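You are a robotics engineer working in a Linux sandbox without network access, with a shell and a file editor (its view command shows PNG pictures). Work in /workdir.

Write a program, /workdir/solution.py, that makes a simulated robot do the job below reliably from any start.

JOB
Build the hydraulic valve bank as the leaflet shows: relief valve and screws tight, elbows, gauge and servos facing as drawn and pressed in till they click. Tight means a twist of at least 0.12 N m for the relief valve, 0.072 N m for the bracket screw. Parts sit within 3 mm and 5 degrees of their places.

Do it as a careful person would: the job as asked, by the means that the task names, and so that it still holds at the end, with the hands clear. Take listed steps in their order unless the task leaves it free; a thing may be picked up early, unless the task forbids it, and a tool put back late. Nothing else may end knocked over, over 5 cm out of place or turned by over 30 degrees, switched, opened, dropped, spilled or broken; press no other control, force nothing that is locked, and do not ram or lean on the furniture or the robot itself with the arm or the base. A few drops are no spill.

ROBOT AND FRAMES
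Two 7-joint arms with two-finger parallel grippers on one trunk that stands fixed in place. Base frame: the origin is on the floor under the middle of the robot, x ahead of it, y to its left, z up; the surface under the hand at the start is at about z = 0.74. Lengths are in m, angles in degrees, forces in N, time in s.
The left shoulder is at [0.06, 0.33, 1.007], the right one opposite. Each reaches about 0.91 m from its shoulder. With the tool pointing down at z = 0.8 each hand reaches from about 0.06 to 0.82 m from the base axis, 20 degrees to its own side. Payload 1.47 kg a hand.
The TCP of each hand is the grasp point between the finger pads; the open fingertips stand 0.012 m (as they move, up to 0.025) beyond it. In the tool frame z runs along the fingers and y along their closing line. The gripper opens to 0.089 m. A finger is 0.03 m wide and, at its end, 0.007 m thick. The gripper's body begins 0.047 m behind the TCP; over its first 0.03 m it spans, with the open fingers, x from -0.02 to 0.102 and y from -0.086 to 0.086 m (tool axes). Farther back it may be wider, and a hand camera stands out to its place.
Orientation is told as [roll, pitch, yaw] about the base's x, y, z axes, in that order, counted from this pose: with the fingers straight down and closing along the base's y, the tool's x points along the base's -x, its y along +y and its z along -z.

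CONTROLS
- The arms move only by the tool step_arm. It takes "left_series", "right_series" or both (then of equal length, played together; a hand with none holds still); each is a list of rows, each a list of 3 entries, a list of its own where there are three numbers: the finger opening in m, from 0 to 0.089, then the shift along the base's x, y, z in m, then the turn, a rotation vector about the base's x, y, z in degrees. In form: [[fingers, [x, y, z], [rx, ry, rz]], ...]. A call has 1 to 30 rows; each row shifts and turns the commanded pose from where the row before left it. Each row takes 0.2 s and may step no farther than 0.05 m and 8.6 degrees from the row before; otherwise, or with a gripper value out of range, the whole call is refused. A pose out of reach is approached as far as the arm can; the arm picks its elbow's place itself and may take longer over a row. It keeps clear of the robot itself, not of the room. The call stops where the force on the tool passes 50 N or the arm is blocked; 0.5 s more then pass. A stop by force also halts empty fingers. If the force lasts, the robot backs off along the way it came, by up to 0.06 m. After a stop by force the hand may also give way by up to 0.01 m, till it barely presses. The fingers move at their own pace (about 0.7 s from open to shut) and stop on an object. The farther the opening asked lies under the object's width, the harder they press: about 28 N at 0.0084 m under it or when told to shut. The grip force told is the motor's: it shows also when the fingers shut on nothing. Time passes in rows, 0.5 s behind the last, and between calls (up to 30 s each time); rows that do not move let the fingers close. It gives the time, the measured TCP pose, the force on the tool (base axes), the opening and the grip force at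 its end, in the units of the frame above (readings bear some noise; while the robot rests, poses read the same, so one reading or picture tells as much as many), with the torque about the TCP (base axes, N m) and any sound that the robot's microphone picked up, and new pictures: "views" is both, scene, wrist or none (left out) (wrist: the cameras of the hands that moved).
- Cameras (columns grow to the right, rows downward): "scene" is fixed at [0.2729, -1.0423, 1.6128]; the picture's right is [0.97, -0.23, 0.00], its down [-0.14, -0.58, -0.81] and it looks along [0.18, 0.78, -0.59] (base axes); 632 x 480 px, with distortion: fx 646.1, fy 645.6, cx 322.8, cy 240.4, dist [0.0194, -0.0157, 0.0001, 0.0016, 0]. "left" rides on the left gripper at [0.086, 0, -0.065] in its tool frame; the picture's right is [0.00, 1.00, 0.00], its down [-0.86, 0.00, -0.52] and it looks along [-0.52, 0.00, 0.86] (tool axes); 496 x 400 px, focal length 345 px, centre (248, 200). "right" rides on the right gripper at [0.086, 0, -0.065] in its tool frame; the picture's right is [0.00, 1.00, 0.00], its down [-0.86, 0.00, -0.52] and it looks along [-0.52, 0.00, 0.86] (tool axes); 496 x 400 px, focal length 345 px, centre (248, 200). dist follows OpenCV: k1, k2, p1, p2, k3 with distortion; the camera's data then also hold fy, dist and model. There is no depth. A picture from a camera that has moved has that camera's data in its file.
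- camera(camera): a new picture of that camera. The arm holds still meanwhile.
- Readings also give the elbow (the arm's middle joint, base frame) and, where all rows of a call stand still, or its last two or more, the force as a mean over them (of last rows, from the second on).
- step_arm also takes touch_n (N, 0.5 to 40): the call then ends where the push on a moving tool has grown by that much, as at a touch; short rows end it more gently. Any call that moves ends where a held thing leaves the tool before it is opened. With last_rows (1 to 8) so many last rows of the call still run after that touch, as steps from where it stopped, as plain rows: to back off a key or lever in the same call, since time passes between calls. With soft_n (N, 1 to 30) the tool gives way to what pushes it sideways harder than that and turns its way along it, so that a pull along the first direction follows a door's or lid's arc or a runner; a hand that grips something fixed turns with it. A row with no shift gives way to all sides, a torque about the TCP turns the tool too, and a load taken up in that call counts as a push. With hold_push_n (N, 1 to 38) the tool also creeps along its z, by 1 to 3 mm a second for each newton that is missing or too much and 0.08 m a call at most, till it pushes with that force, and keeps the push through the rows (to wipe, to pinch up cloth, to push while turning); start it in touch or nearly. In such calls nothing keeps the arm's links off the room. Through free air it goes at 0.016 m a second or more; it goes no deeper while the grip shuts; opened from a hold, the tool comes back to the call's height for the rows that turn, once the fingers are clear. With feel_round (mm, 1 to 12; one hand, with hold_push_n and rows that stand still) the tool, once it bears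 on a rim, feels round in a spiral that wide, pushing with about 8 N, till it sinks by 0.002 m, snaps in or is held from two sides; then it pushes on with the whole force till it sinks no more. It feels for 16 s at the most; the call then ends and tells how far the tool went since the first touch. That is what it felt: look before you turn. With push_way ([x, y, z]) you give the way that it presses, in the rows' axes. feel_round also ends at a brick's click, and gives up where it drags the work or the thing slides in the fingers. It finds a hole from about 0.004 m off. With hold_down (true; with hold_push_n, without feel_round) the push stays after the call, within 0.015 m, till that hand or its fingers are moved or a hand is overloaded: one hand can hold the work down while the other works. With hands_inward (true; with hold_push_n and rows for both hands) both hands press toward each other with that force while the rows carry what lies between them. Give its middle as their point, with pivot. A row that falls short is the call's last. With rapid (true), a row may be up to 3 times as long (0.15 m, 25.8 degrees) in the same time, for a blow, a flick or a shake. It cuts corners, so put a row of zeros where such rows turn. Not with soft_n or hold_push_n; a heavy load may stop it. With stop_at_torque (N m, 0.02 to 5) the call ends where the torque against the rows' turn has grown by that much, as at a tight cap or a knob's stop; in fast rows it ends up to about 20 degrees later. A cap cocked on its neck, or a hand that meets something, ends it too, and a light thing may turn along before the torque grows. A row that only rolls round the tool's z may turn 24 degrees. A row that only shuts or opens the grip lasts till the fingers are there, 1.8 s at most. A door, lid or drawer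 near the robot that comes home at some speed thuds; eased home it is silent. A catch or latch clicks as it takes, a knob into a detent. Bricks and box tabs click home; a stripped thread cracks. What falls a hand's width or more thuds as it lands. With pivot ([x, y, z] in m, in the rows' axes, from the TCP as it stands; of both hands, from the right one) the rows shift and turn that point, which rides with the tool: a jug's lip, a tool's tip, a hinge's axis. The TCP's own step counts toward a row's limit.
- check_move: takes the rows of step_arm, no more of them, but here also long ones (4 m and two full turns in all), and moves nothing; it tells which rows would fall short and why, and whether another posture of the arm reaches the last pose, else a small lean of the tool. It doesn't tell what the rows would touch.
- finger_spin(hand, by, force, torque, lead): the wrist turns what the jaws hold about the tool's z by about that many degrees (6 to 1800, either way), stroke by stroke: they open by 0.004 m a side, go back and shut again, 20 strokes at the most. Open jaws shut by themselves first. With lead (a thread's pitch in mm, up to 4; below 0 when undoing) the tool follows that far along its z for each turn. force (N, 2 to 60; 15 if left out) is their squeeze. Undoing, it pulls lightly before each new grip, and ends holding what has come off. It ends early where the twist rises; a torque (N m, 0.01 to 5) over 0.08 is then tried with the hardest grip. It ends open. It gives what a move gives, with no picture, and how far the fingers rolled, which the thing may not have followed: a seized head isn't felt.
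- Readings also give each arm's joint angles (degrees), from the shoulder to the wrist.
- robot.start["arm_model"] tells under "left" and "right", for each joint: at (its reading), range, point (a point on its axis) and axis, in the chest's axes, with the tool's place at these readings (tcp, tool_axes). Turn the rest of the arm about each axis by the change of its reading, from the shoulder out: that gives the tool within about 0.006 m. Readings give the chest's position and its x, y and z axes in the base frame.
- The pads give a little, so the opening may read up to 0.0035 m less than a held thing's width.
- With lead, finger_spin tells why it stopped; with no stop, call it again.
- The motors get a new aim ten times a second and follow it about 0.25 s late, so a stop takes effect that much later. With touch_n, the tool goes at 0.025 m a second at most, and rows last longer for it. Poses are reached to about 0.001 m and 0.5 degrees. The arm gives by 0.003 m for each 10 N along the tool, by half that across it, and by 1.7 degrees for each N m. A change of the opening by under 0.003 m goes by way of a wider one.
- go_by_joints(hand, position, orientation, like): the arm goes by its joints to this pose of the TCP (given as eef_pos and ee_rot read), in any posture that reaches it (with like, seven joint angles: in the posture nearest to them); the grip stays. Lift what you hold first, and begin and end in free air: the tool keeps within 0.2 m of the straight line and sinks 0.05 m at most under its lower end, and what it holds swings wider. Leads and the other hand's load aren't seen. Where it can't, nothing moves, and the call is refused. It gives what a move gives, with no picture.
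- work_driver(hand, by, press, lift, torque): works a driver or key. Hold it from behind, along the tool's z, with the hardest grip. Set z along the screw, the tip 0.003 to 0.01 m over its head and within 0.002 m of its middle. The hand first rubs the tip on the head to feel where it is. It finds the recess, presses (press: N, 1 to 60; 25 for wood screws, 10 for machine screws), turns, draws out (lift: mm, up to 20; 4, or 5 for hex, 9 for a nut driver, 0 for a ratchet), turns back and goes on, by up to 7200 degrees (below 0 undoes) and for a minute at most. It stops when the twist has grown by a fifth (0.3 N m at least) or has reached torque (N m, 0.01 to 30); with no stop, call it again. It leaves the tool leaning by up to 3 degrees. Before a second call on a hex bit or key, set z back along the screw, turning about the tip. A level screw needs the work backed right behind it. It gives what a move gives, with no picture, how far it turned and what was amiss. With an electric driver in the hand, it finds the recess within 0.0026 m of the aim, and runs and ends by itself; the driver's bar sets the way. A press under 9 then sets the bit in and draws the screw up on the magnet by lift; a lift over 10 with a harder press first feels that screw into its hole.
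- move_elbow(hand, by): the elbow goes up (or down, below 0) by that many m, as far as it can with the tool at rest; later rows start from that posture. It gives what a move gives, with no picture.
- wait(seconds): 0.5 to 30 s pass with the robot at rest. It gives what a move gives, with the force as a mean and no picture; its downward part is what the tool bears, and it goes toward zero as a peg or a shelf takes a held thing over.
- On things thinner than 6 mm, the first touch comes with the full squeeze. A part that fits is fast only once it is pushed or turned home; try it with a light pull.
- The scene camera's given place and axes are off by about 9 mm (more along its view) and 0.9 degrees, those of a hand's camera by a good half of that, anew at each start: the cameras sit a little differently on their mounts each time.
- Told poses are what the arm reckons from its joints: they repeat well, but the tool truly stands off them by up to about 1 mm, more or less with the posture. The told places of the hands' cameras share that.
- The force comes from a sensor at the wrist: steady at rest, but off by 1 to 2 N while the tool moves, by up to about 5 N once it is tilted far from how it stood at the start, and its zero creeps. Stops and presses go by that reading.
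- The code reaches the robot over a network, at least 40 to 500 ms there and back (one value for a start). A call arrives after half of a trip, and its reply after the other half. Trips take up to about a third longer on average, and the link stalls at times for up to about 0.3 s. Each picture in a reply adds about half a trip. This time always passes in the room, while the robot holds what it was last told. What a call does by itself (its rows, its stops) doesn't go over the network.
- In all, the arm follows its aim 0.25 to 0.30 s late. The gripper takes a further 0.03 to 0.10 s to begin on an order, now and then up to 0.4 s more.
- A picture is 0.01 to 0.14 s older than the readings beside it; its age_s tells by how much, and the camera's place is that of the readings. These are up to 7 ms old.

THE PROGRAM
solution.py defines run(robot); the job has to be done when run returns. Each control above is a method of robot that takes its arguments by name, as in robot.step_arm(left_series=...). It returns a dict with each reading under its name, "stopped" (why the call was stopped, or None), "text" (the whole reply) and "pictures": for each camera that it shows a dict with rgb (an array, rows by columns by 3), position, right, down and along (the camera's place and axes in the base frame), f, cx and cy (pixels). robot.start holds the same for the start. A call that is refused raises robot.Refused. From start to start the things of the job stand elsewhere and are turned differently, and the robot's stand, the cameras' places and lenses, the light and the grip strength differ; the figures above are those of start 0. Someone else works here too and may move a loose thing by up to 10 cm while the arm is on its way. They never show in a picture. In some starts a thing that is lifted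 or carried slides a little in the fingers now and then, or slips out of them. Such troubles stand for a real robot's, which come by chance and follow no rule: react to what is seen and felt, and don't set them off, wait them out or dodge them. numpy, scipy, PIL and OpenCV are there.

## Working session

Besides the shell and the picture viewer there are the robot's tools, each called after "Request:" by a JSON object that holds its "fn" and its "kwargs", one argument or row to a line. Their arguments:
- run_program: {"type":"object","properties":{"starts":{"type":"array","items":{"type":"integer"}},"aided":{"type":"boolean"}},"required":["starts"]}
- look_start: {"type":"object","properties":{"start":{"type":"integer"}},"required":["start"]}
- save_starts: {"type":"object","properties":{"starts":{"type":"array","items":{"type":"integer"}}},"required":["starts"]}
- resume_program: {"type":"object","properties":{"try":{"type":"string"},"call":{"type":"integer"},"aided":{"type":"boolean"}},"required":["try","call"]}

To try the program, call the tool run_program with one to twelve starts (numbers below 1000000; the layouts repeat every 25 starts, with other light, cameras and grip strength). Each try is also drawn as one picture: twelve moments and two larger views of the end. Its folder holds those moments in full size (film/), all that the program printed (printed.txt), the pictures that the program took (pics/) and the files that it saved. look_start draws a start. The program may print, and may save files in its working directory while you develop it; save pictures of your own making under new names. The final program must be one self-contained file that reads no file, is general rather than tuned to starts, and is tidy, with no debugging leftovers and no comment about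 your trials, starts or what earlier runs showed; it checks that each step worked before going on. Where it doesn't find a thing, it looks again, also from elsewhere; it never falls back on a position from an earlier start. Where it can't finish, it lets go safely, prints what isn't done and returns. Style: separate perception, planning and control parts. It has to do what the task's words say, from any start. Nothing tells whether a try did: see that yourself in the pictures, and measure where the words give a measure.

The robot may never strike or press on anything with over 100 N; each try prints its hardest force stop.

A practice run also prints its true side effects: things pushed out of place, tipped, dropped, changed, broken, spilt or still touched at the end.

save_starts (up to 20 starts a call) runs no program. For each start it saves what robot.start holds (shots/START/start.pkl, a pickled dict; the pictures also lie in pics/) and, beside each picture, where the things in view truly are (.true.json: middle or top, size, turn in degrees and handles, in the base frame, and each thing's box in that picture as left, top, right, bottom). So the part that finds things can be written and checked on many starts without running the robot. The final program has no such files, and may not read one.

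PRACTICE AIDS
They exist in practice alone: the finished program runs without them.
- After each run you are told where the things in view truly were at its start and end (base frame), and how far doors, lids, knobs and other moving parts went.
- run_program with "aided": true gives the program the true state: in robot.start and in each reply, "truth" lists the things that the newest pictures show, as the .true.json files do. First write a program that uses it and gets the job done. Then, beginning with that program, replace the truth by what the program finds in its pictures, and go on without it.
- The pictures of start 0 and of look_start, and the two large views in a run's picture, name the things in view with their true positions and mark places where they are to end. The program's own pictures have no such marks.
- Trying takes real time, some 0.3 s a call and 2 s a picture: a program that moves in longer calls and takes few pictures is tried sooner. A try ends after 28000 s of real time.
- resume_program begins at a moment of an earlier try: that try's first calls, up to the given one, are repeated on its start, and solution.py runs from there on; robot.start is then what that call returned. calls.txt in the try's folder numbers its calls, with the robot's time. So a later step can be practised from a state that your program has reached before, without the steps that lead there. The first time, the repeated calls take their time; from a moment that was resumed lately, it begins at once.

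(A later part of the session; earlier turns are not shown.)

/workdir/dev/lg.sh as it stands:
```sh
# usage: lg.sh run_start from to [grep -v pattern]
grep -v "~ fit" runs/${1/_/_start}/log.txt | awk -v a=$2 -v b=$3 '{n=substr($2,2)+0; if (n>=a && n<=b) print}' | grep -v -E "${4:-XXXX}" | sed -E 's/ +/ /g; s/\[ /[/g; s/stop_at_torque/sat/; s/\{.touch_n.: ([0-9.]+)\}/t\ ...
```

```bash
cd /workdir && cat src/c_views.py
```

```text
# ======================================================================================
# Perception
# ======================================================================================

# Each material's log(red/green), log(green/blue) and log(brightness) against the bench's: mean, spread, share.
PALETTE = (
    (BENCH, (0.00, -0.01, 0.07), (0.023, 0.040, 0.13), 10.5),
    (BENCH, (0.03, 0.03, -0.19), (0.023, 0.038, 0.25), 1.8),
    (WOOD, (0.14, 0.08, -0.43), (0.037, 0.076, 0.33), 0.5),
    (WOOD, (0.20, 0.15, -0.39), (0.033, 0.062, 0.17), 0.9),
    (WOOD, (0.22, 0.24, -0.92), (0.039, 0.074, 0.34), 0.6),
    (BRASS, (0.09, 0.35, -0.02), (0.062, 0.194, 0.30), 0.2),
    (BRASS, (0.18, 0.68, -0.36), (0.034, 0.148, 0.21), 0.5),
    (BRASS, (0.25, 0.99, -0.53), (0.041, 0.209, 0.25), 0.3),
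    (ORANGE, (0.54, 0.70, -0.65), (0.033, 0.128, 0.25), 0.4),
    (ORANGE, (0.45, 0.42, -0.36), (0.044, 0.112, 0.22), 0.6),
    (RED, (0.80, -0.18, -0.68), (0.135, 0.044, 0.17), 0.3),
    (RED, (1.05, -0.11, -0.90), (0.104, 0.046, 0.12), 0.6),
    (RED, (0.82, 0.10, -1.23), (0.158, 0.109, 0.31), 0.2),
    (BLUE, (-0.16, -0.45, -0.55), (0.133, 0.267, 0.53), 0.1),
    (BLUE, (-0.48, -0.80, -0.40), (0.091, 0.061, 0.15), 0.9),
    (PURPLE, (0.58, -1.11, -1.04), (0.060, 0.060, 0.27), 0.8),
    (PURPLE, (0.41, -0.80, -0.88), (0.176, 0.227, 0.49), 0.2),
    (GREEN, (-0.54, 0.18, -0.31), (0.239, 0.195, 0.29), 0.2),
    (GREEN, (-1.01, 0.35, -0.33), (0.072, 0.043, 0.15), 0.8),
    (DARK, (0.02, -0.07, -1.13), (0.055, 0.164, 0.29), 0.6),
    (DARK, (-0.08, -0.24, -0.90), (0.030, 0.045, 0.20), 1.4),
    (PALE, (-0.10, -0.24, 0.29), (0.020, 0.033, 0.20), 1.9),
    (PALE, (-0.07, -0.17, -0.27), (0.028, 0.041, 0.33), 0.3),
    (GREY, (-0.09, -0.25, -0.45), (0.030, 0.045, 0.13), 0.5))
SUREST = 3.0
FAR = 9.0


def sample(image, pixels):
    """Values of an image between its pixels."""
    flat = pixels.reshape(len(pixels), -1, 2).astype(np.float32)
    values = cv2.remap(image, flat, None, cv2.INTER_LINEAR, borderMode=cv2.BORDER_REPLICATE)
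    return values.reshape(pixels.shape[:-1] + image.shape[2:])


def lookup(image, pixels, *more):
    """Values of an image at the nearest pixels; the border stands for all beyond it."""
    u = np.clip(np.rint(pixels[..., 0]), 0, image.shape[1] - 1).astype(int)
    v = np.clip(np.rint(pixels[..., 1]), 0, image.shape[0] - 1).astype(int)
    return image[(v, u) + more]


def log_colour(rgb, scale=1.0):
    logs = np.log(rgb / scale + 0.06)
    return np.stack([logs[..., 0] - logs[..., 1], logs[..., 1] - logs[..., 2], logs[..., 1]], -1)


class Camera:
    """A hand camera: how it truly sits on its mount, and how the bench looks to it."""

    def __init__(self):
        self.mount = np.zeros(6)
        self.bench = np.float32([160, 136, 100])

    def learn_bench(self, views):
        """Takes the yellowest of the common colours for the bench's."""
        rgb = np.vstack([cv2.resize(view.rgb[:280], None, fx=0.25, fy=0.25, interpolation=cv2.INTER_AREA) for view in views])
        rgb = rgb[(rgb.min(2) > 35) & (rgb.max(2) < 250)]
        tints, bins = np.log(rgb[:, :2] / rgb[:, 1:]), np.arange(-0.3, 0.9, 0.01)
        counts = cv2.GaussianBlur(np.histogram2d(*tints.T, bins=(bins, bins))[0], (0, 0), 1.5)
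        peaks = (counts == cv2.dilate(counts, np.ones((5, 5)))) & (counts > 0.03 * counts.max())
        common = bins[np.argwhere(peaks)] + 0.005
        tint = common[np.argmax(common @ [-1.2, 1] + 0.02 * np.log(counts[peaks]))]
        self.bench = np.median(rgb[norm(tints - tint) < 0.03], 0)

    @staticmethod
    def finger_edges(gap):
        """Points on the sharp edges of both fingers, and the edges' directions, in the tool frame."""
        edges = (((-14.7, 0, -25), (-14.7, 0, -4), 10), ((-11, 0, 0), (11, 0, 0), 10),
                 ((15.7, 3, -0.75), (15.7, 6, -0.75), 5), ((15.7, 7, -2), (15.7, 7, -9), 6))
        points = np.vstack([np.linspace(a, b, n) for a, b, n in edges]) * MM + [0, gap / 2, finger_reach(gap)]
        ways = np.vstack([np.tile(unit(np.subtract(b, a)), (n, 1)) for a, b, n in edges])
        return np.vstack([points, points * [1, -1, 1]]), np.vstack([ways, ways * [-1, 1, -1]])

    def calibrate(self, views):
        """Finds the mount's error from where the fingers show in pictures at several openings."""
        def project(view, points, mount):
            local = (points - CAMERA_PLACE - mount[:3]) @ CAMERA_AXES @ Rotation.from_rotvec(mount[3:]).as_matrix()
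            return local[..., :2] / local[..., 2:] * view.focal + view.centre

        def edges(view, mount):
            points, ways = self.finger_edges(view.gap)
            pixels = project(view, points, mount)
            return points, pixels, unit(project(view, points + 1e-4 * ways, mount) - pixels)[:, ::-1] * [1, -1]

        def measure(view, reach):
            points, pixels, out = edges(view, self.mount)
            grey, steps, out = view.rgb.mean(2), np.arange(-reach, reach + 0.1, 0.25), out[:, None]
            line = pixels[:, None] + steps[:, None] * out
            rise = sample(grey, line + 0.75 * out) - sample(grey, line - 0.75 * out)
            rise *= sample(grey, line - 2.5 * out) < 0.6 * sample(grey, line + 2.5 * out)
            weight = np.clip(rise - 0.6 * rise.max(1, keepdims=True), 1e-9, None)
            found = pixels + out[:, 0] * (weight @ steps / weight.sum(1))[:, None]
            return view, points, found, out[:, 0] * (rise.max(1, keepdims=True) > 6)

        def misses(mount):
            return np.concatenate([((project(view, points, mount) - found) * out).sum(1)
                                   for view, points, found, out in measured] + [mount[3:] * 120])

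        shifts = np.array(list(itertools.product(np.arange(-15, 16) * MM, repeat=3)))
        contrast = 0
        for view in views:
            grey = np.log(cv2.GaussianBlur(view.rgb.mean(2), (0, 0), 1.5) + 10)
            points, _, out = edges(view, np.zeros(6))
            pixels = project(view, points - shifts[:, None], np.zeros(6))
            contrast += np.clip(sample(grey, pixels + 3 * out) - sample(grey, pixels - 3 * out), -0.5, 0.5).sum(1)
        self.mount = np.r_[shifts[contrast.argmax()], 0, 0, 0]
        for reach in (5, 3, 2.5):
            measured = [measure(view, reach) for view in views]
            self.mount = least_squares(misses, self.mount, x_scale=MM, loss="soft_l1", f_scale=0.4).x


class View:
    """One picture of a hand camera. Depths are counted along the camera's axis."""

    def __init__(self, camera, picture, tool, gap):
        self.camera, self.tool, self.gap = camera, tool, gap
        self.rgb = np.asarray(picture["rgb"], np.float32)
        self.told_axes = np.transpose([picture["right"], picture["down"], picture["along"]])
        self.focal, self.centre = picture["f"], np.array([picture["cx"], picture["cy"]]) - 0.5
        self.size = np.array(self.rgb.shape[1::-1])

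    def develop(self):
        """Places the view by the camera's calibration and weighs each pixel's colour."""
        self.eye = apply(self.tool, CAMERA_PLACE + self.camera.mount[:3])
        self.axes = self.told_axes @ Rotation.from_rotvec(self.camera.mount[3:]).as_matrix()
        self.free = np.pad(np.full(self.size[::-1] - 4, FAR, np.float32), 2)
        self.free = self.behind(Shape(finger_solids(self.gap)), self.tool).free
        self.falls = np.float32(self.rays(np.mgrid[:self.size[0], :self.size[1]].T)[..., 2])
        self.odds = self.colour_odds()
        return self

    def colour_odds(self):
        """Log odds of each material at each pixel, reckoned against the bench nearby."""
        def spread(image):
            small = cv2.resize(image, None, fx=0.125, fy=0.125, interpolation=cv2.INTER_AREA)
            return cv2.resize(cv2.GaussianBlur(small, (0, 0), 4), tuple(self.size))

        rgb = cv2.GaussianBlur(self.rgb, (0, 0), 0.6)
        colour = log_colour(rgb, self.camera.bench)
        like_bench = np.exp(-(colour[..., 0] / 0.06) ** 2 - (colour[..., 1] / 0.1) ** 2) * (self.free == FAR)
        level = rgb[..., 1] / self.camera.bench[1]
        usual = ((like_bench * level).sum() + 500) / (like_bench.sum() + 500)
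        light = (spread(like_bench * level) + 0.03 * usual) / (spread(like_bench) + 0.03)
        light = np.maximum(light, 0.75 * usual)
        self.colour = colour = log_colour(rgb, self.camera.bench * light[..., None].astype(np.float32))
        weights = np.full((MIRROR + 1,) + level.shape, 1e-6, np.float32)
        for material, mean, width, share in PALETTE:
            distance = (((colour - np.float32(mean)) / np.float32(width)) ** 2).sum(-1)
            weights[material] += share / np.prod(width) * (1 + distance / 8) ** -5.5
        total, greys = weights.sum(0), weights[DARK:MIRROR].sum(0)
        weights[[DARK, PALE]] += weights[GREY]
        self.shown = weights[:GREY].argmax(0).astype(np.uint8)
        weights[GREY] = greys
        odds = np.log(weights / (np.maximum(total - weights, 0) + 0.02))
        odds[GREY] += 2
        odds[MIRROR] = 0
        odds = np.clip(odds, -SUREST, SUREST)
        return np.ascontiguousarray(np.moveaxis(odds, 0, -1), np.float16)

    def copy(self):
        view = copy.copy(self)
        view.odds, view.shown = self.odds.copy(), self.shown.copy()
        return view

    def chance(self, colour):
        return 1 / (1 + np.exp(-1.5 * np.float32(self.odds[..., colour])))

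    def project(self, points):
        local = (points - self.eye) @ self.axes
        depth = np.maximum(local[..., 2], 1e-3)
        return local[..., :2] / depth[..., None] * self.focal + self.centre, depth

    def rays(self, pixels):
        return (pixels - self.centre) / self.focal @ self.axes[:, :2].T + self.axes[:, 2]

    def on_plane(self, pixels, height):
        rays = self.rays(pixels)
        return self.eye + rays * ((height - self.eye[2]) / np.minimum(rays[..., 2], -1e-3))[..., None]

    def sees(self, points):
        pixels, depth = self.project(points)
        return depth < lookup(self.free, pixels)

    def cast(self, shape, where, pixels):
        rays = self.rays(pixels.reshape(-1, 2)) @ where[:3, :3]
        depth, colour = shape.cast(apply(inverse(where), self.eye), rays)
        return depth.reshape(pixels.shape[:-1]), colour.reshape(pixels.shape[:-1])

    def frame(self, shape, where):
        """The corners of the pixel box round a body."""
        pixels = self.project(apply(where, shape.corners))[0]
        return np.clip([pixels.min(0) - 2, pixels.max(0) + 3], 0, self.size).astype(int)

    def behind(self, shape, where):
        """This view with all that a body hides left out."""
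        view = copy.copy(self)
        (left, top), (right, bottom) = self.frame(shape, where)
        if right > left and bottom > top:
            depth = self.cast(shape, where, np.mgrid[left:right:2, top:bottom:2].T + 0.5)[0]
            depth = cv2.erode(np.minimum(depth, FAR).repeat(2, 0).repeat(2, 1), np.ones((3, 3)))[:bottom - top, :right - left]
            view.free = self.free.copy()
            view.free[top:bottom, left:right] = np.minimum(self.free[top:bottom, left:right], depth)
        return view

    def drawing(self, shape, where, border):
        """A body's colours in the pixels round it, and those pixels."""
        low, high = self.frame(shape, where)
        (left, top), (right, bottom) = np.maximum(low - border, 0), np.minimum(high + border, self.size)
        stride = 1 + (right - left) * (bottom - top) // 15000
        depth, colour = (layer.repeat(stride, 0).repeat(stride, 1)[:bottom - top, :right - left] for layer in
                         self.cast(shape, where, np.mgrid[left:right:stride, top:bottom:stride].T + (stride - 1) / 2))
        return colour, np.s_[top:bottom, left:right]

    def surroundings(self, shape, where):
        """The materials that show just outside a body's outline."""
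        width = int(np.clip(2.5 * MM * self.focal / self.project(apply(where, shape.middle))[1], 3, 8))
        colour, window = self.drawing(shape, where, width)
        apart = cv2.distanceTransform(np.uint8(colour == NOTHING), cv2.DIST_L2, 3)
        return self.shown[window][(apart > width / 3) & (apart <= width) & (self.free[window] == FAR)]

    def paint_out(self, shape, where):
        """Makes the pixels that a body explains count for nothing else."""
        colour, window = self.drawing(shape, where, 5)
        shown = self.shown[window]
        for own in np.unique(colour[colour != NOTHING]):
            explained = (cv2.dilate(np.uint8(colour == own), np.ones((9, 9))) > 0) & ((shown == own) | (shown >= DARK))
            self.odds[window][explained], shown[explained] = np.r_[np.full(MIRROR, -SUREST / 2), 0], MIRROR

    def match(self, shape, where, shifts=np.zeros((1, 3)), grain=20):
        """For each shift of a body, the summed odds of its colours and the area in sight, in square mm."""
        middle = apply(where, shape.middle)
        centre, distance = self.project(middle)
        pixels = self.project(apply(where, shape.corners))[0]
        (left, top), (right, bottom) = pixels.min(0), pixels.max(0)
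        step = np.sqrt((right - left) * (bottom - top)) / grain
        pixels = np.mgrid[left + step / 2:right:step, top + step / 2:bottom:step].reshape(2, -1).T
        depth, colour = self.cast(shape, where, pixels)
        telling = (colour != NOTHING) & (colour != MIRROR)
        moved, farther = self.project(middle + shifts)
        pixels = pixels[telling] + (moved - centre)[:, None]
        seen = depth[telling] + (farther - distance)[:, None] < lookup(self.free, pixels)
        area = (step * distance / self.focal / MM) ** 2
        return (lookup(self.odds, pixels, colour[telling]) * seen).sum(1, np.float32) * area, seen.sum(1) * area

    def edge_offsets(self, shape, where, reach):
        """Points on a body's outlines, their normals in the picture, and how far off the picture has them.

        With a reach (pixels) the materials' odds tell; without, the nearest step in colour does.
        """
        distance = self.project(apply(where, shape.middle))[1]
        spacing = max(2.5 * distance / self.focal, shape.radius / 14)
        points, ways = shape.outline(apply(inverse(where), self.eye), spacing)
        points, ways = apply(where, points), ways @ where[:3, :3].T
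        pixels, depth = self.project(points)
        normals = unit(self.project(points + 1e-4 * ways)[0] - pixels)[:, ::-1] * [1, -1]
        beside = pixels[:, None] + np.array([[-0.5], [0.5]]) * normals[:, None]
        nearest, colours = self.cast(shape, where, beside)
        keep = (colours[:, 0] != colours[:, 1]) & (nearest.min(1) > depth - 4.5 * MM)
        keep &= lookup(self.free, pixels[:, None] + np.array([[-2], [2]]) * normals[:, None]).min(1) > depth - 2 * MM
        points, pixels, normals, depth = points[keep], pixels[keep], normals[keep], depth[keep]
        if not len(points):
            return points, normals, depth, depth

        def line(steps):
            return pixels[:, None] + steps[:, None] * normals[:, None]

        if reach:
            stride = max(1, reach / 4)
            steps = np.arange(-4, 5)
            colours = self.cast(shape, where, line(np.arange(-8.5, 9) * stride))[1]
            colours[colours == NOTHING] = MIRROR
            spots = line(np.arange(-4.5, 5) * stride)
            seen = lookup(self.free, spots) > depth[:, None] - 2 * MM
            score = np.transpose([(lookup(self.odds, spots, colours[:, 4 - k:14 - k]) * seen).sum(1, np.float32) for k in steps])
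            chance = np.exp((score - score.max(1, keepdims=True)) / 2)
            chance /= chance.sum(1, keepdims=True)
            offset = chance @ steps
            doubt = chance @ steps ** 2 - offset ** 2
            return points, normals, offset * stride, np.clip(1 / (doubt + 0.5) - 0.14, 0, None) / stride ** 2
        steps = np.arange(-2.5, 2.6, 0.5)
        profile = sample(self.rgb, line(np.arange(-3, 3.1, 0.5)))
        slopes = profile[:, 2:] - profile[:, :-2]
        slope = (slopes * unit(slopes[:, 3:-3].sum(1))[:, None]).sum(2)
        peak = (slope * np.exp(-(steps / 3) ** 2)).max(1)
        chance = np.clip(slope * np.exp(-(steps / 4) ** 2) - 0.55 * peak[:, None], 1e-9, None)
        return points, normals, chance @ steps / chance.sum(1), 3 * peak ** 2 / (peak ** 2 + 200)


def refine(shape, where, views, play, axes=np.eye(3), reaches=(6, 4, 4, 0, 0, 0)):
    """Draws a body's outlines onto the pictures.

    `play` tells how far it may be off along the columns of `axes` (mm) and about them (degrees).
    """
    stiffness = 1 / np.r_[np.multiply(play[:3], MM), np.radians(play[3:])] ** 2
    total = np.zeros(6)
    for reach in reaches:
        pivot = apply(where, shape.middle)
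        rows, offsets, weights = [], [], []
        for view in views:
            points, normals, offset, weight = view.edge_offsets(shape, where, reach)
            pixels, depth = view.project(points)
            slant = -((pixels - view.centre) * normals).sum(1)
            pull = np.c_[normals * view.focal, slant] @ view.axes.T / depth[:, None]
            rows.append(np.c_[pull @ axes, np.cross(points - pivot, pull) @ axes])
            offsets.append(offset)
            weights.append(weight * 0.25)
        rows, offsets, weights = np.vstack(rows), np.concatenate(offsets), np.concatenate(weights)
        step, trust = np.zeros(6), 1
        for _ in range(4):
            weighted = rows.T * weights * trust
            step = np.linalg.solve(weighted @ rows + np.diag(stiffness), weighted @ offsets - stiffness * total)
            trust = 1 / (1 + ((rows @ step - offsets) / (reach / 3 or 0.6)) ** 2)
        total += step
        rotation = Rotation.from_rotvec(axes @ step[3:]).as_matrix()
        where = pose(rotation, pivot + axes @ step[:3] - rotation @ pivot) @ where
    return where


def search(shape, poses, views, shifts, keep):
    """The poses, each at its best shift, that explain the pictures best."""
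    scores = np.array([sum(view.match(shape, where, shifts)[0] for view in views) for where in poses])
    return [shifted(poses[i], shifts[scores[i].argmax()]) for i in np.argsort(-scores.max(1))[:keep]]
```

```bash
cd /workdir && for s in 7 0 8 13; do echo == $s; grep -E "PRINT|fill|END|REFUSED" runs/028_start$s/log.txt | sed -E 's/ +/ /g' | cut -c1-150; done
```

```text
== 7
 83.5 #57 fill relief valve
 246.2 #126 fill spool 1
 269.4 #136 PRINT spool 1: the part has slipped out of the fingers
 305.3 #156 fill spool 2
 345.8 #174 fill spool 3
 480.5 #245 PRINT spool 3: the spool 3 sits askew
 510.9 #263 fill coupling 1
 544.2 #282 fill coupling 2
 584.2 #300 fill coupling 3
 619.4 #318 fill blue elbow
 715.3 #370 fill red elbow
 724.2 #375 PRINT red elbow: no way is clear for the arm
 724.2 #375 PRINT red elbow: no way is clear for the arm
 724.2 #375 PRINT red elbow: no way is clear for the arm
 724.2 #375 PRINT red elbow: no way is clear for the arm
 724.2 #375 PRINT red elbow: no way is clear for the arm
 724.2 #375 PRINT red elbow: no way is clear for the arm
 724.2 #375 PRINT red elbow: no way is clear for the arm
 724.2 #375 PRINT red elbow: no way is clear for the arm
 724.2 #375 PRINT red elbow: no way is clear for the arm
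 724.2 #375 PRINT red elbow: no way is clear for the arm
 724.2 #375 PRINT red elbow: no way is clear for the arm
 724.2 #375 PRINT red elbow: no way is clear for the arm
 724.2 #375 PRINT red elbow: no way is clear for the arm
 760.9 #377 PRINT Not done: red elbow, gauge, servo plate, bracket screw 1, bracket screw 2, servo 1, servo 2, servo 3
 760.9 #377 END real 730.8697729110718 cpu 194.047371202
== 0
 77.8 #57 fill relief valve
 236.1 #127 fill spool 1
 278.6 #147 fill spool 2
 331.9 #166 fill spool 3
 363.7 #185 fill coupling 1
 400.9 #203 fill coupling 2
 449.4 #223 fill coupling 3
 502.5 #242 fill blue elbow
 646.0 #310 fill red elbow
 696.4 #330 REFUSED go_by_joints it found no way there; nothing moved
 789.6 #381 fill gauge
 861.7 #420 PRINT gauge: the block is not where it was
 914.3 #449 PRINT gauge: the block is not where it was
 950.7 #468 PRINT gauge: the block is not where it was
 990.9 #490 PRINT Not done: gauge, servo plate, bracket screw 1, bracket screw 2, servo 1, servo 2, servo 3
 990.9 #490 END real 912.6480865478516 cpu 146.595617085
== 8
 68.8 #57 fill relief valve
 212.6 #131 fill spool 1
 258.8 #151 fill spool 2
 302.4 #178 fill spool 3
 340.2 #200 fill coupling 1
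 373.6 #219 fill coupling 2
 406.2 #238 fill coupling 3
 452.7 #257 fill blue elbow
 522.7 #286 PRINT blue elbow: no way is clear for the arm
 522.7 #286 PRINT blue elbow: no way is clear for the arm
 522.7 #286 PRINT blue elbow: no way is clear for the arm
 522.7 #286 PRINT blue elbow: no way is clear for the arm
 522.7 #286 PRINT blue elbow: no way is clear for the arm
 522.7 #286 PRINT blue elbow: no way is clear for the arm
 522.7 #286 PRINT blue elbow: no way is clear for the arm
 522.7 #286 PRINT blue elbow: no way is clear for the arm
 522.7 #286 PRINT blue elbow: no way is clear for the arm
 522.7 #286 PRINT blue elbow: no way is clear for the arm
 557.7 #289 PRINT Not done: blue elbow, red elbow, gauge, servo plate, bracket screw 1, bracket screw 2, servo 1, servo 2, servo 3
 557.7 #289 END real 595.8240468502045 cpu 151.481176553
== 13
 87.0 #56 fill relief valve
 237.5 #124 fill spool 1
 277.3 #144 fill spool 2
 404.4 #200 fill spool 3
 449.3 #223 fill coupling 1
 489.4 #242 fill coupling 2
 526.1 #260 fill coupling 3
 562.2 #279 fill blue elbow
 667.3 #329 fill red elbow
 709.9 #348 REFUSED go_by_joints it found no way there; nothing moved
 765.2 #379 fill gauge
 828.2 #403 REFUSED go_by_joints it found no way there; nothing moved
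 897.1 #435 PRINT gauge: the gauge sits askew
 903.2 #437 PRINT gauge: the gauge is not where it was
1099.4 #533 PRINT Not done: gauge, servo plate, bracket screw 1, bracket screw 2, servo 1, servo 2, servo 3
1099.4 #533 END real 934.2719449996948 cpu 184.131930732
```

```bash
cd /workdir && bash dev/lg.sh 028_7 345 380 "moved|PRINT" | head -70; echo; bash dev/lg.sh 028_8 257 290 "moved" | awk '!s[$0]++' | head -60
```

```text
 673.0 #345 . step t4 [508.3 -30.3 794.6] f [-0.5 0.6 -0.7] tz-0.06 gap21.2 g27.7 j7 -147.2 
 674.8 #346 . step t3 [508.5 -31.3 792.1] f [-0.5 0.1 -0.1] tz-0.03 gap21.2 g27.8 j7 -147.0 stopped in row 4: TOUCH
 678.0 #347 . step {'hold_push_n': 8, 'feel_round': 4, 'push_way': [0, 0, -1]} [507.6 -32.3 784.4] f [-0.6 0.5 0.4] tz-0.05 gap21.2 g27.8 j7 -146.1 the right tool went si
 681.0 #349 check blue elbow
 681.0 #350 travel right [529.1 -62.4 816.9] tilt31 q[19 21 3 120 50 37 -109] 0.06
 689.9 #356 travel right [533.3 -29.7 830.4] tilt0 q[32 26 0 105 0 48 -88] 0.06
 692.9 #358 ~ follow 136 (v356, v358) valve block m0.80 [534.4 42. 760.7] yaw-96.0 up[0 1 100] e[-1.3 1. ] tyaw-96.0
 692.9 #358 ~ seated 137 (v356, v358) blue elbow m0.85 [528.1 -18.7 762.5] yaw24.3 up[0 -2 100] e[-1.1 1.2 -0.4] tyaw24.0 tilt0
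 692.9 #358 off [0. 0. 2.]
 692.9 #358 = find_placed -120.2 
 692.9 #358 fasten blue elbow -120.2
 692.9 #358 = last_grip (right [528.1 -18.7 795.9] tilt0 q[34 30 0 106 0 44 -81], hold w12 slant0 [-0. -0. 33.4], -120.2) 
 692.9 #358 travel right [528.1 -18.7 840.9] tilt0 q[34 26 0 104 0 50 -81] 0.0118
 697.0 #361 ~ follow 138 (v361) valve block m0.88 [535. 41.2 761.4] yaw-95.9 up[0 1 100] e[-0.7 0.3] tyaw-96.0
 697.0 #361 ~ seated 139 (v361) blue elbow m0.77 [528.7 -19.6 763.4] yaw23.9 up[-1 -4 100] e[-0.5 0.4 0.6] tyaw24.0 tilt0
 697.0 #361 off [0.1 0. 2.1]
 697.0 #361 = find_placed -119.8 
 700.2 #362 . step t6 [528.4 -19. 811.6] f [0.7 0.7 0.3] tz0.0 gap18.4 g0.0 j7 -79.9 
 702.7 #363 . step t4 [528.3 -19.2 797.7] f [0.8 0.6 0.3] tz0.01 gap18.4 g0.0 j7 -79.8 
 703.8 #364 . step t4 [529. -20.6 796.6] f [0.6 0.8 0.4] tz0.0 gap18.4 g0.2 j7 -80.0 
 711.8 #367 . step t14 [529. -19.2 795. ] f [-3.4 -0.7 12. ] tz0.07 gap12.0 g27.7 j7 29.5 heard: snap
 715.3 #369 check blue elbow
 715.3 #370 ~ follow 140 (v370) valve block m0.82 [535.7 41.7 760.8] yaw-95.1 up[0 0 100] e[-1.9 1.2] tyaw-95.0
 715.3 #370 ~ seated 141 (v370) blue elbow m0.79 [530.3 -19.1 761.6] yaw-95.5 up[0 -5 100] e[-1.1 1.4 -0.1] tyaw-96.0 tilt0
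 715.3 #370 off [0. 0. 1.1]
 715.3 #370 = find_placed 0.3464 
 715.3 #370 fill red elbow
 715.3 #370 examine red elbow m0.70 [497.4 -93. 745.4] yaw-152.0 up[-100 0 0] e[0.4 0.5 -0.6] tyaw-98.0 tilt90
 715.3 #370 travel right [470.8 -101.6 802.5] tilt16 q[29 10 0 143 1 11 -2] 0.06
 719.9 #373 travel right [501.4 -93.1 807.5] tilt0 q[28 19 0 121 0 40 -122] 0.06
 724.2 #375 = search (red elbow m0.83 [496.4 -92.9 745.2] yaw167.7 up[-100 0 0] e[-0.5 0.7 -0.8] tyaw-98.0 tilt90) 
 724.2 #375 pick red elbow m0.83 [496.4 -92.9 745.2] yaw167.7 up[-100 0 0] e[-0.5 0.7 -0.8] tyaw-98.0 tilt90 red elbow
 724.2 #375 = grasp (right [468.6 -88. 766.1] tilt65 q[64 50 -6 140 55 -66 12], hold w21 slant25 [-7.1 4.6 34.2]) [6s]
 724.2 #375 travel right [427.9 -87.4 815.3] tilt65 q[68 39 -3 148 63 -66 8] 0.0209
 724.2 #375 pick red elbow m0.83 [496.4 -92.9 745.2] yaw167.7 up[-100 0 0] e[-0.5 0.7 -0.8] tyaw-98.0 tilt90 red elbow
 724.2 #375 = grasp (right [468.6 -88. 766.1] tilt65 q[64 50 -6 140 55 -66 12], hold w21 slant25 [-7.1 4.6 34.2]) [6s]
 724.2 #375 travel right [427.9 -87.4 815.3] tilt65 q[68 39 -3 148 63 -66 8] 0.0209
 724.2 #375 pick red elbow m0.83 [496.4 -92.9 745.2] yaw167.7 up[-100 0 0] e[-0.5 0.7 -0.8] tyaw-98.0 tilt90 red elbow
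 724.2 #375 = grasp (right [468.6 -88. 766.1] tilt65 q[64 50 -6 140 55 -66 12], hold w21 slant25 [-7.1 4.6 34.2]) [6s]
 724.2 #375 travel right [427.9 -87.4 815.3] tilt65 q[68 39 -3 148 63 -66 8] 0.0209
 724.2 #375 pick red elbow m0.83 [496.4 -92.9 745.2] yaw167.7 up[-100 0 0] e[-0.5 0.7 -0.8] tyaw-98.0 tilt90 red elbow
 724.2 #375 = grasp (right [468.6 -88. 766.1] tilt65 q[64 50 -6 140 55 -66 12], hold w21 slant25 [-7.1 4.6 34.2]) [6s]
 724.2 #375 travel right [427.9 -87.4 815.3] tilt65 q[68 39 -3 148 63 -66 8] 0.0209
 724.2 #375 pick red elbow m0.83 [496.4 -92.9 745.2] yaw167.7 up[-100 0 0] e[-0.5 0.7 -0.8] tyaw-98.0 tilt90 red elbow
 724.2 #375 = grasp (right [468.6 -88. 766.1] tilt65 q[64 50 -6 140 55 -66 12], hold w21 slant25 [-7.1 4.6 34.2]) [6s]
 724.2 #375 travel right [427.9 -87.4 815.3] tilt65 q[68 39 -3 148 63 -66 8] 0.0209
 724.2 #375 pick red elbow m0.83 [496.4 -92.9 745.2] yaw167.7 up[-100 0 0] e[-0.5 0.7 -0.8] tyaw-98.0 tilt90 red elbow
 724.2 #375 = grasp (right [468.6 -88. 766.1] tilt65 q[64 50 -6 140 55 -66 12], hold w21 slant25 [-7.1 4.6 34.2]) [6s]
 724.2 #375 travel right [427.9 -87.4 815.3] tilt65 q[68 39 -3 148 63 -66 8] 0.0209
 724.2 #375 pick red elbow m0.83 [496.4 -92.9 745.2] yaw167.7 up[-100 0 0] e[-0.5 0.7 -0.8] tyaw-98.0 tilt90 red elbow
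 724.2 #375 = grasp (right [468.6 -88. 766.1] tilt65 q[64 50 -6 140 55 -66 12], hold w21 slant25 [-7.1 4.6 34.2]) [7s]
 724.2 #375 travel right [427.9 -87.4 815.3] tilt65 q[68 39 -3 148 63 -66 8] 0.0209
 724.2 #375 pick red elbow m0.83 [496.4 -92.9 745.2] yaw167.7 up[-100 0 0] e[-0.5 0.7 -0.8] tyaw-98.0 tilt90 red elbow
 724.2 #375 = grasp (right [468.6 -88. 766.1] tilt65 q[64 50 -6 140 55 -66 12], hold w21 slant25 [-7.1 4.6 34.2]) [7s]
 724.2 #375 travel right [427.9 -87.4 815.3] tilt65 q[68 39 -3 148 63 -66 8] 0.0209
 724.2 #375 pick red elbow m0.83 [496.4 -92.9 745.2] yaw167.7 up[-100 0 0] e[-0.5 0.7 -0.8] tyaw-98.0 tilt90 red elbow
 724.2 #375 = grasp (right [468.6 -88. 766.1] tilt65 q[64 50 -6 140 55 -66 12], hold w21 slant25 [-7.1 4.6 34.2]) [7s]
 724.2 #375 travel right [427.9 -87.4 815.3] tilt65 q[68 39 -3 148 63 -66 8] 0.0209
 724.2 #375 pick red elbow m0.83 [496.4 -92.9 745.2] yaw167.7 up[-100 0 0] e[-0.5 0.7 -0.8] tyaw-98.0 tilt90 red elbow
 724.2 #375 = grasp (right [468.6 -88. 766.1] tilt65 q[64 50 -6 140 55 -66 12], hold w21 slant25 [-7.1 4.6 34.2]) [7s]
 724.2 #375 travel right [427.9 -87.4 815.3] tilt65 q[68 39 -3 148 63 -66 8] 0.0209
 724.2 #375 pick red elbow m0.83 [496.4 -92.9 745.2] yaw167.7 up[-100 0 0] e[-0.5 0.7 -0.8] tyaw-98.0 tilt90 red elbow
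 724.2 #375 = grasp (right [468.6 -88. 766.1] tilt65 q[64 50 -6 140 55 -66 12], hold w21 slant25 [-7.1 4.6 34.2]) [7s]
 724.2 #375 travel right [427.9 -87.4 815.3] tilt65 q[68 39 -3 148 63 -66 8] 0.0209
 724.2 #375 pick red elbow m0.83 [496.4 -92.9 745.2] yaw167.7 up[-100 0 0] e[-0.5 0.7 -0.8] tyaw-98.0 tilt90 red elbow
 724.2 #375 = grasp (right [468.6 -88. 766.1] tilt65 q[64 50 -6 140 55 -66 12], hold w21 slant25 [-7.1 4.6 34.2]) [7s]
 724.2 #375 travel right [427.9 -87.4 815.3] tilt65 q[68 39 -3 148 63 -66 8] 0.0209
 724.2 #375 pick red elbow m0.83 [496.4 -92.9 745.2] yaw167.7 up[-100 0 0] e[-0.5 0.7 -0.8] tyaw-98.0 tilt90 red elbow
 724.2 #375 = grasp (right [468.6 -88. 766.1] tilt65 q[64 50 -6 140 55 -66 12], hold w21 slant25 [-7.1 4.6 34.2]) [7s]
 724.2 #375 travel right [427.9 -87.4 815.3] tilt65 q[68 39 -3 148 63 -66 8] 0.0209

 452.7 #257 ~ follow 92 (v257) valve block m0.91 [571.7 -31.5 760.9] yaw75.6 up[0 -1 100] e[1.1 -0.4] tyaw76.0
 452.7 #257 ~ seated 93 (v257) coupling m0.89 [544. 13. 770.7] yaw75.0 up[0 -1 100] e[0.9 -0.9 -1.1] tyaw121.0 tilt0
 452.7 #257 off [0.3 -0.2 -0.5]
 452.7 #257 = find_placed 0.5817 
 452.7 #257 fill blue elbow
 452.7 #257 examine blue elbow m0.54 [693. -162.8 753.2] yaw70.3 up[12 97 22] e[3.7 4. 3.7] tyaw52.0 tilt90
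 452.7 #257 travel left [677.7 -129.4 798. ] tilt31 q[35 56 0 72 28 27 -48] 0.06
 459.6 #260 travel left [623. -120.9 840. ] tilt56 q[52 46 -10 106 19 -26 -3] 0.06
 462.1 #262 = search (blue elbow m0.83 [692.4 -162.3 745.9] yaw-71.6 up[-100 0 0] e[0.7 0.2 -0.1] tyaw52.0 tilt90) 
 462.1 #262 pick blue elbow m0.83 [692.4 -162.3 745.9] yaw-71.6 up[-100 0 0] e[0.7 0.2 -0.1] tyaw52.0 tilt90 blue elbow
 462.1 #262 = grasp (right [716.5 -175. 767.5] tilt0 q[13 54 0 69 0 57 32], hold w21 slant90 [-27. -4.6 21.5]) [12s]
 462.1 #262 travel right [716.5 -174.9 842.5] tilt0 q[13 49 0 66 0 65 32] 0.0209
 462.1 #262 park
 462.1 #262 travel left [369.6 594. 1049.9] tilt31 q[-38 -37 -3 148 -3 38 2] 0.06
 486.6 #269 ~ follow 95 (v269) blue elbow m0.79 [692.7 -163.2 745.9] yaw-51.1 up[-100 0 0] e[1. -0.7 -0.1] tyaw52.0 tilt90
 490.9 #270 . step t6 [716.6 -175. 782.4] f [0.5 0.1 0.8] tz-0.01 gap27.2 g0.1 j7 32.1 
 493.2 #271 . step t4 [716.7 -176.3 767.2] f [0.6 0.2 0.4] tz0.0 gap27.2 g0.1 j7 32.0 
 496.0 #274 ~ follow 96 (v274) blue elbow m0.40 [691.5 -163.7 790.4] yaw-19.7 up[-100 0 2] e[0.8 -0.3 -0.6] tyaw64.0 tilt90
 496.0 #274 HELD kept [-100 -1 1] e[0.8 -0.2 -0.1] tyaw64.0 tilt90
 496.0 #274 = seating None 
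 496.0 #274 lay_down blue elbow
 496.0 #274 = laying [459. -127. 745.9] up[-100 0 0] [6s]
 496.0 #274 travel right [431.9 -122.4 802. ] tilt0 q[20 8 9 138 -2 34 -149] 0.0209
 511.1 #278 . step t4 [431.7 -122.4 773.8] f [0.3 0.6 0.4] tz-0.01 gap21.3 g24.6 j7 -148.0 
 513.2 #279 . step t2.5 [432. -122.3 767. ] f [0.4 0.3 0.6] tz-0.01 gap21.3 g25.3 j7 -147.1 stopped in row 7: TOUCH
 515.8 #281 examine blue elbow m0.00 [459. -127. 745.9] yaw180.0 up[-100 0 0] e[-238. 46.6 -45.1] tyaw64.0 tilt90
 515.8 #281 travel right [477.6 -135.5 802.9] tilt16 q[19 20 1 120 15 52 -140] 0.06
 518.5 #284 travel right [447. -127.1 808. ] tilt0 q[28 9 0 135 0 36 -2] 0.06
 522.7 #286 = search (blue elbow m0.81 [460.3 -126.9 745.8] yaw-130.2 up[-100 1 1] e[0.3 0.7 -0.2] tyaw-98.0 tilt90) 
 522.7 #286 pick blue elbow m0.81 [460.3 -126.9 745.8] yaw-130.2 up[-100 1 1] e[0.3 0.7 -0.2] tyaw-98.0 tilt90 blue elbow
 522.7 #286 = grasp (right [435. -122. 767.] tilt60 q[63 45 -5 151 52 -65 16], hold w21 slant30 [-5.5 4.6 32.6]) [8s]
 522.7 #286 travel right [396.1 -121.6 819.7] tilt60 q[68 31 -1 158 63 -63 10] 0.0209
 522.7 #286 PRINT blue elbow: no way is clear for the arm
 522.7 #286 = grasp (right [435. -122. 767.] tilt60 q[63 45 -5 151 52 -65 16], hold w21 slant30 [-5.5 4.6 32.6]) [6s]
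 522.7 #286 = grasp (right [435. -122. 767.] tilt60 q[63 45 -5 151 52 -65 16], hold w21 slant30 [-5.5 4.6 32.6]) [7s]
 522.7 #286 park
 522.7 #286 travel right [369.6 -594. 1049.9] tilt31 q[-40 -37 0 148 0 38 0] 0.06
 557.7 #289 PRINT Not done: blue elbow, red elbow, gauge, servo plate, bracket screw 1, bracket screw 2, servo 1, servo 2, servo 3
 557.7 #289 END real 595.8240468502045 cpu 151.481176553
```

```bash
cd /workdir && bash dev/lg.sh 028_0 381 490 "moved|travel" | head -120
```

```text
 789.6 #381 ~ follow 129 (v381) valve block m0.87 [534.1 0.1 760.5] yaw-102.6 up[0 0 100] e[-1.1 0.8] tyaw-103.0
 789.6 #381 ~ seated 130 (v381) red elbow m0.79 [547.7 59.8 760.8] yaw-102.3 up[-1 -2 100] e[-0.7 0.7 -1.1] tyaw-102.0 tilt0
 789.6 #381 off [-0.2 0.2 0.3]
 789.6 #381 = find_placed -0.3219 
 789.6 #381 fill gauge
 789.6 #381 examine gauge m0.95 [518.1 -304.4 748.1] yaw87.6 up[0 0 100] e[1.1 2.6 -0.9] tyaw82.0 tilt0
 804.1 #388 = search (gauge m0.96 [517. -306.4 747.8] yaw81.6 up[0 2 100] e[0.1 0.6 -1.2] tyaw82.0 tilt0) 
 804.1 #388 pick gauge m0.96 [517. -306.4 747.8] yaw81.6 up[0 2 100] e[0.1 0.6 -1.2] tyaw82.0 tilt0 gauge
 804.1 #388 = grasp (right [517.5 -306.6 778. ] tilt1 q[3 17 0 130 1 34 56], hold w28 slant0 [-0. 0. 30.3]) 
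 812.1 #391 ~ follow 132 (v391) gauge m0.99 [517. -306.3 747.8] yaw74.2 up[0 1 100] e[0.1 0.7 -1.2] tyaw82.0 tilt0
 816.0 #392 . step t6 [516.7 -307.3 794.2] f [-0.3 -0.1 0.4] tz0.01 gap34.0 g0.0 j7 62.0 
 818.7 #393 . step t4 [517.6 -306.3 778. ] f [-0.3 0.1 0.3] tz0.01 gap34.0 g0.1 j7 63.0 
 821.9 #396 ~ follow 133 (v396) gauge m0.87 [517.8 -305.5 793.5] yaw74.2 up[2 2 100] e[-0.1 1.4 -0.5] tyaw82.0 tilt2
 821.9 #396 HELD kept [0 0 100] e[-0.1 1.3 -0.3] tyaw82.0 tilt2
 821.9 #396 = seating (-75, 0) 
 821.9 #396 insert gauge -75 0
 828.5 #400 ~ follow 134 (v400) gauge m0.98 [539.6 20. 805.5] yaw-177.9 up[2 3 100] e[0.7 0.2 -0.5] tyaw-170.0 tilt2
 828.5 #400 HELD kept [0 0 100] e[0.7 0.2 -0.2] tyaw-170.0 tilt2
 828.5 #400 ~ follow 135 (v400) valve block m0.90 [535.2 0.3 761.2] yaw-102.7 up[0 0 100] e[-0. 1.] tyaw-103.0
 831.8 #401 . step t4 [538.4 20.7 809.9] f [-0.1 -0.1 -0.1] tz0.0 gap28.0 g27.5 j7 -10.7 
 831.8 #402 ~ follow 136 (v402) gauge m0.98 [538.2 20.6 779.3] yaw-177.3 up[2 2 100] e[-0.6 0.7 -1.7] tyaw-169.0 tilt3
 831.8 #402 HELD kept [0 0 100] e[-0.6 0.8 -1.3] tyaw-169.0 tilt3
 831.8 #402 ~ follow 137 (v402) valve block m0.87 [534.5 0.3 760.4] yaw-102.7 up[-1 0 100] e[-0.7 1. ] tyaw-103.0
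 834.0 #403 . step t4 [539.5 20.9 803.4] f [-0.2 0.4 -0.3] tz0.0 gap28.0 g27.7 j7 -10.3 
 834.0 #404 ~ follow 138 (v404) gauge m0.99 [539. 20.7 772.7] yaw-177.8 up[3 2 100] e[-0.8 -0.2 -1.2] tyaw-170.0 tilt3
 834.0 #404 HELD kept [1 0 100] e[-0.7 -0.2 -0.8] tyaw-170.0 tilt3
 834.0 #404 ~ follow 139 (v404) valve block m0.84 [534.5 -0.2 760.1] yaw-102.7 up[-1 0 100] e[-0.7 0.5] tyaw-103.0
 836.0 #405 . step t4 [539.1 20.2 802.6] f [-0.2 0.2 -0.1] tz0.0 gap28.0 g28.2 j7 -10.0 
 837.9 #406 . step t3 [539.4 19.6 798.4] f [0.2 0.3 0. ] tz0.01 gap28.0 g28.3 j7 -10.3 stopped in row 5: TOUCH
 840.2 #407 . step {'hold_push_n': 8, 'feel_round': 4, 'push_way': [0, 0, -1]} [539. 20.3 790. ] f [0.4 -0.5 1.1] tz0.0 gap28.0 g28.0 j7 -9.7 the right tool went since th
 843.1 #409 check gauge
 843.1 #410 ~ follow 140 (v410) valve block m0.87 [534.6 -0.1 760.6] yaw-102.8 up[0 0 100] e[-0.6 0.6] tyaw-103.0
 843.1 #410 ~ seated 141 (v410) gauge m0.98 [538.8 20.3 760.3] yaw-105.6 up[5 -6 100] e[-0.8 0.4 -0.7] tyaw-170.0 tilt0
 843.1 #410 off [0.2 -0.4 -0.3]
 843.1 #410 = find_placed 63.87 
 843.1 #410 fasten gauge 63.87
 843.1 #410 = last_grip (right [538.8 20.3 794.6] tilt0 q[36 35 0 97 0 48 68], hold w28 slant0 [-0. 0. 34.3], 63.87) 
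 846.8 #412 ~ follow 142 (v412) valve block m0.89 [534.6 -0.3 760.7] yaw-102.8 up[0 -1 100] e[-0.6 0.4] tyaw-103.0
 846.8 #412 ~ seated 143 (v412) gauge m0.99 [539.3 20.8 761.1] yaw-102.8 up[-7 -8 99] e[-0.4 0.4 0.1] tyaw-170.0 tilt0
 846.8 #412 off [-0.6 -0.1 0.3]
 846.8 #412 = find_placed 61.04 
 849.9 #413 . step t6 [539.3 20.7 811.2] f [-0.4 0.2 0.2] tz0.01 gap34.0 g0.0 j7 67.1 
 852.3 #414 . step t4 [539.6 21.1 795.6] f [0.1 -0.2 0.2] tz0.01 gap34.0 g0.1 j7 67.6 
 858.8 #417 . step t14 [539.5 20.4 795.4] f [-0.9 0.2 1. ] tz0.02 gap27.6 g28.0 j7 12.2 stopped in row 8: TOUCH
 861.7 #419 check gauge
 861.7 #420 ~ follow 144 (v420) valve block m0.22 [531.4 -1.9 757.4] yaw-106.0 up[-1 -1 100] e[-17.2 -24.8] tyaw-61.0
 861.7 #420 PRINT gauge: the block is not where it was
 861.7 #420 look_for_block
 871.2 #426 check gauge
 871.2 #427 ~ follow 147 (v427) valve block m0.85 [549. 1.7 760.4] yaw-60.9 up[0 -1 100] e[-2.1 0.6] tyaw-61.0
 871.2 #427 ~ seated 148 (v427) gauge m0.99 [538.6 20.1 758.9] yaw-58.8 up[-1 -1 100] e[-1.4 1.1 -2.1] tyaw-110.0 tilt0
 871.2 #427 off [-0.1 -0.2 -1.5]
 871.2 #427 = find_placed 47.92 
 871.2 #427 fasten gauge 47.92
 871.2 #427 = last_grip (right [538.6 20.1 793.2] tilt0 q[36 35 0 97 0 47 -95], hold w28 slant0 [0. 0. 34.3], 23.96) 
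 880.3 #430 ~ follow 149 (v430) valve block m0.79 [550. 1.5 760.9] yaw-61.0 up[0 -1 100] e[-1.1 0.3] tyaw-61.0
 880.3 #430 ~ seated 150 (v430) gauge m0.98 [539.4 19.8 760.5] yaw-56.3 up[0 -2 100] e[-0.5 0.9 -0.4] tyaw-110.0 tilt0
 880.3 #430 off [-0.1 -0.4 -0.4]
 880.3 #430 = find_placed 49.83 
 883.3 #431 . step t6 [539.1 19.6 810.9] f [-0.2 0.2 0.6] tz0.01 gap34.0 g0.0 j7 -93.8 
 886.0 #432 . step t4 [539.5 19.6 794.7] f [-0.4 0. 0.5] tz0.01 gap34.0 g0.1 j7 -94.0 
 891.1 #435 . step t14 [539.8 19.2 794.9] f [-1.9 -3.9 11.2] tz0.0 gap27.6 g27.7 j7 -116.9 
 894.5 #437 check gauge
 894.5 #438 ~ follow 151 (v438) valve block m0.76 [552.5 2.6 760.3] yaw-53.2 up[0 0 100] e[-0.7 0.6] tyaw-53.0
 894.5 #438 ~ seated 152 (v438) gauge m0.99 [540.4 19.2 761.2] yaw-53.7 up[7 9 99] e[-1.2 1.2 0.2] tyaw-91.0 tilt0
 894.5 #438 off [0.4 0.2 0.9]
 894.5 #438 = find_placed 48.77 
 894.5 #438 fasten gauge 48.77
 894.5 #438 = last_grip (right [540.4 19.2 795.5] tilt0 q[36 35 0 97 0 48 18], hold w28 slant0 [-0. -0. 34.3], 48.77) 
 899.4 #440 ~ follow 153 (v440) valve block m0.91 [553. 2.3 760.7] yaw-53.1 up[-1 0 100] e[-0.2 0.3] tyaw-53.0
 899.4 #440 ~ seated 154 (v440) gauge m0.99 [540.1 19.3 761.9] yaw-53.7 up[-6 -10 99] e[-0.3 1.3 0.9] tyaw-91.0 tilt0
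 899.4 #440 off [-0.3 -0.1 1. ]
 899.4 #440 = find_placed 34.8 
 902.4 #441 . step t6 [540.1 18.1 811.8] f [0. 0.1 0.1] tz0.02 gap34.4 g0.0 j7 17.9 
 904.8 #442 . step t4 [539.7 19. 795.8] f [-0.6 -0.1 0.7] tz0.01 gap34.4 g0.1 j7 18.4 
 905.9 #443 . step t4 [540.3 19.7 795.9] f [-0.4 -0.2 0.1] tz0.01 gap34.4 g0.1 j7 18.1 
 911.4 #446 . step t14 [540.6 19.4 796.3] f [-0.5 -0.2 0.6] tz-0.01 gap27.2 g27.8 j7 -12.8 stopped in row 8: TOUCH
 914.3 #448 check gauge
 914.3 #449 ~ follow 155 (v449) valve block m0.45 [553.6 3.8 761. ] yaw-46.8 up[2 0 100] e[-0.6 -1.7] tyaw-42.0
 914.3 #449 PRINT gauge: the block is not where it was
 914.3 #449 look_for_block
 924.7 #455 check gauge
 924.7 #456 ~ follow 158 (v456) valve block m0.84 [554.2 5.1 760.4] yaw-42.3 up[0 0 100] e[-1.6 1.2] tyaw-42.0
 924.7 #456 ~ seated 159 (v456) gauge m0.99 [538.8 19.2 759.4] yaw-43.6 up[0 -1 100] e[-2.2 1.2 -1.5] tyaw-67.0 tilt0
 924.7 #456 off [0. 0. -1.]
 924.7 #456 = find_placed 23.13 
 924.7 #456 fasten gauge 23.13
 924.7 #456 = last_grip (right [538.8 19.2 793.7] tilt0 q[36 35 0 97 0 47 -3], hold w28 slant0 [0. -0. 34.3], 23.13) 
 933.8 #459 ~ follow 160 (v459) valve block m0.90 [555.7 4.6 760.7] yaw-42.5 up[0 0 100] e[-0.1 0.6] tyaw-42.0
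 933.8 #459 ~ seated 161 (v459) gauge m0.99 [539.5 18.9 760.1] yaw-44.7 up[-4 -7 100] e[-1.1 1. -0.8] tyaw-67.0 tilt0
 933.8 #459 off [-0.5 -0.4 -0.7]
 933.8 #459 = find_placed 21.82 
 936.9 #460 . step t6 [539.6 19.3 810.7] f [-0.7 0.3 0.2] tz0.01 gap34.0 g0.1 j7 -3.7 
 939.5 #461 . step t4 [539.2 19.4 794.4] f [-1.1 0.5 0.1] tz0.01 gap34.0 g0.0 j7 -3.1 
 940.6 #462 . step t4 [539.3 19.3 794.7] f [-1. 2. 0.1] tz0.03 gap33.6 g0.0 j7 -3.0 
 947.3 #465 . step t14 [539.2 19.5 794.4] f [-6.4 -1.6 10.6] tz-0.01 gap27.6 g27.8 j7 -22.5 
 950.7 #467 check gauge
 950.7 #468 ~ follow 162 (v468) valve block m0.36 [556.4 8.8 760. ] yaw-36.4 up[1 -1 100] e[0.3 -1.2] tyaw-29.0
 950.7 #468 PRINT gauge: the block is not where it was
 950.7 #468 look_for_block
 959.8 #474 check gauge
 959.8 #475 ~ follow 166 (v475) valve block m0.77 [557.5 8.8 760.2] yaw-29.1 up[0 0 100] e[-1.7 0.7] tyaw-29.0
 959.8 #475 ~ seated 167 (v475) gauge m0.99 [539.2 19.1 758.9] yaw-28.3 up[0 -1 100] e[-1.8 1.1 -2. ] tyaw-45.0 tilt0
 959.8 #475 off [0.1 0. -1.2]
 959.8 #475 = find_placed 13.02 
 959.8 #475 fasten gauge 13.02
 959.8 #475 = last_grip (right [539.2 19.1 793.2] tilt0 q[36 35 0 97 0 47 -72], hold w28 slant0 [0. 0. 34.3], 13.02) 
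 969.3 #478 ~ follow 168 (v478) valve block m0.88 [559.1 8.7 761.2] yaw-29.2 up[0 0 100] e[-0. 0.6] tyaw-29.0
 969.3 #478 ~ seated 169 (v478) gauge m0.98 [541.2 19.2 760.9] yaw-23.2 up[5 0 100] e[-0.1 1.3 -0. ] tyaw-45.0 tilt0
 969.3 #478 off [0.2 0.5 -0.4]
 969.3 #478 = find_placed 12.54 
 972.4 #479 . step t6 [540.7 19.2 810.9] f [-0.4 -0.1 0.3] tz0.0 gap34.4 g0.0 j7 -71.5 
 974.8 #480 . step t4 [541.4 19.7 794.9] f [-0.3 0.4 0.4] tz0.02 gap34.4 g0.1 j7 -71.4 
 975.9 #481 . step t4 [541.2 18.9 795.3] f [-0.8 -0.2 0.7] tz0.01 gap34.4 g0.0 j7 -71.5 
 980.6 #484 . step t14 [541.9 18.8 795.1] f [-5.1 -4.6 10.8] tz-0.01 gap27.6 g27.7 j7 -82.9 
 983.9 #486 park
 990.9 #490 PRINT Not done: gauge, servo plate, bracket screw 1, bracket screw 2, servo 1, servo 2, servo 3
 990.9 #490 END real 912.6480865478516 cpu 146.595617085
```

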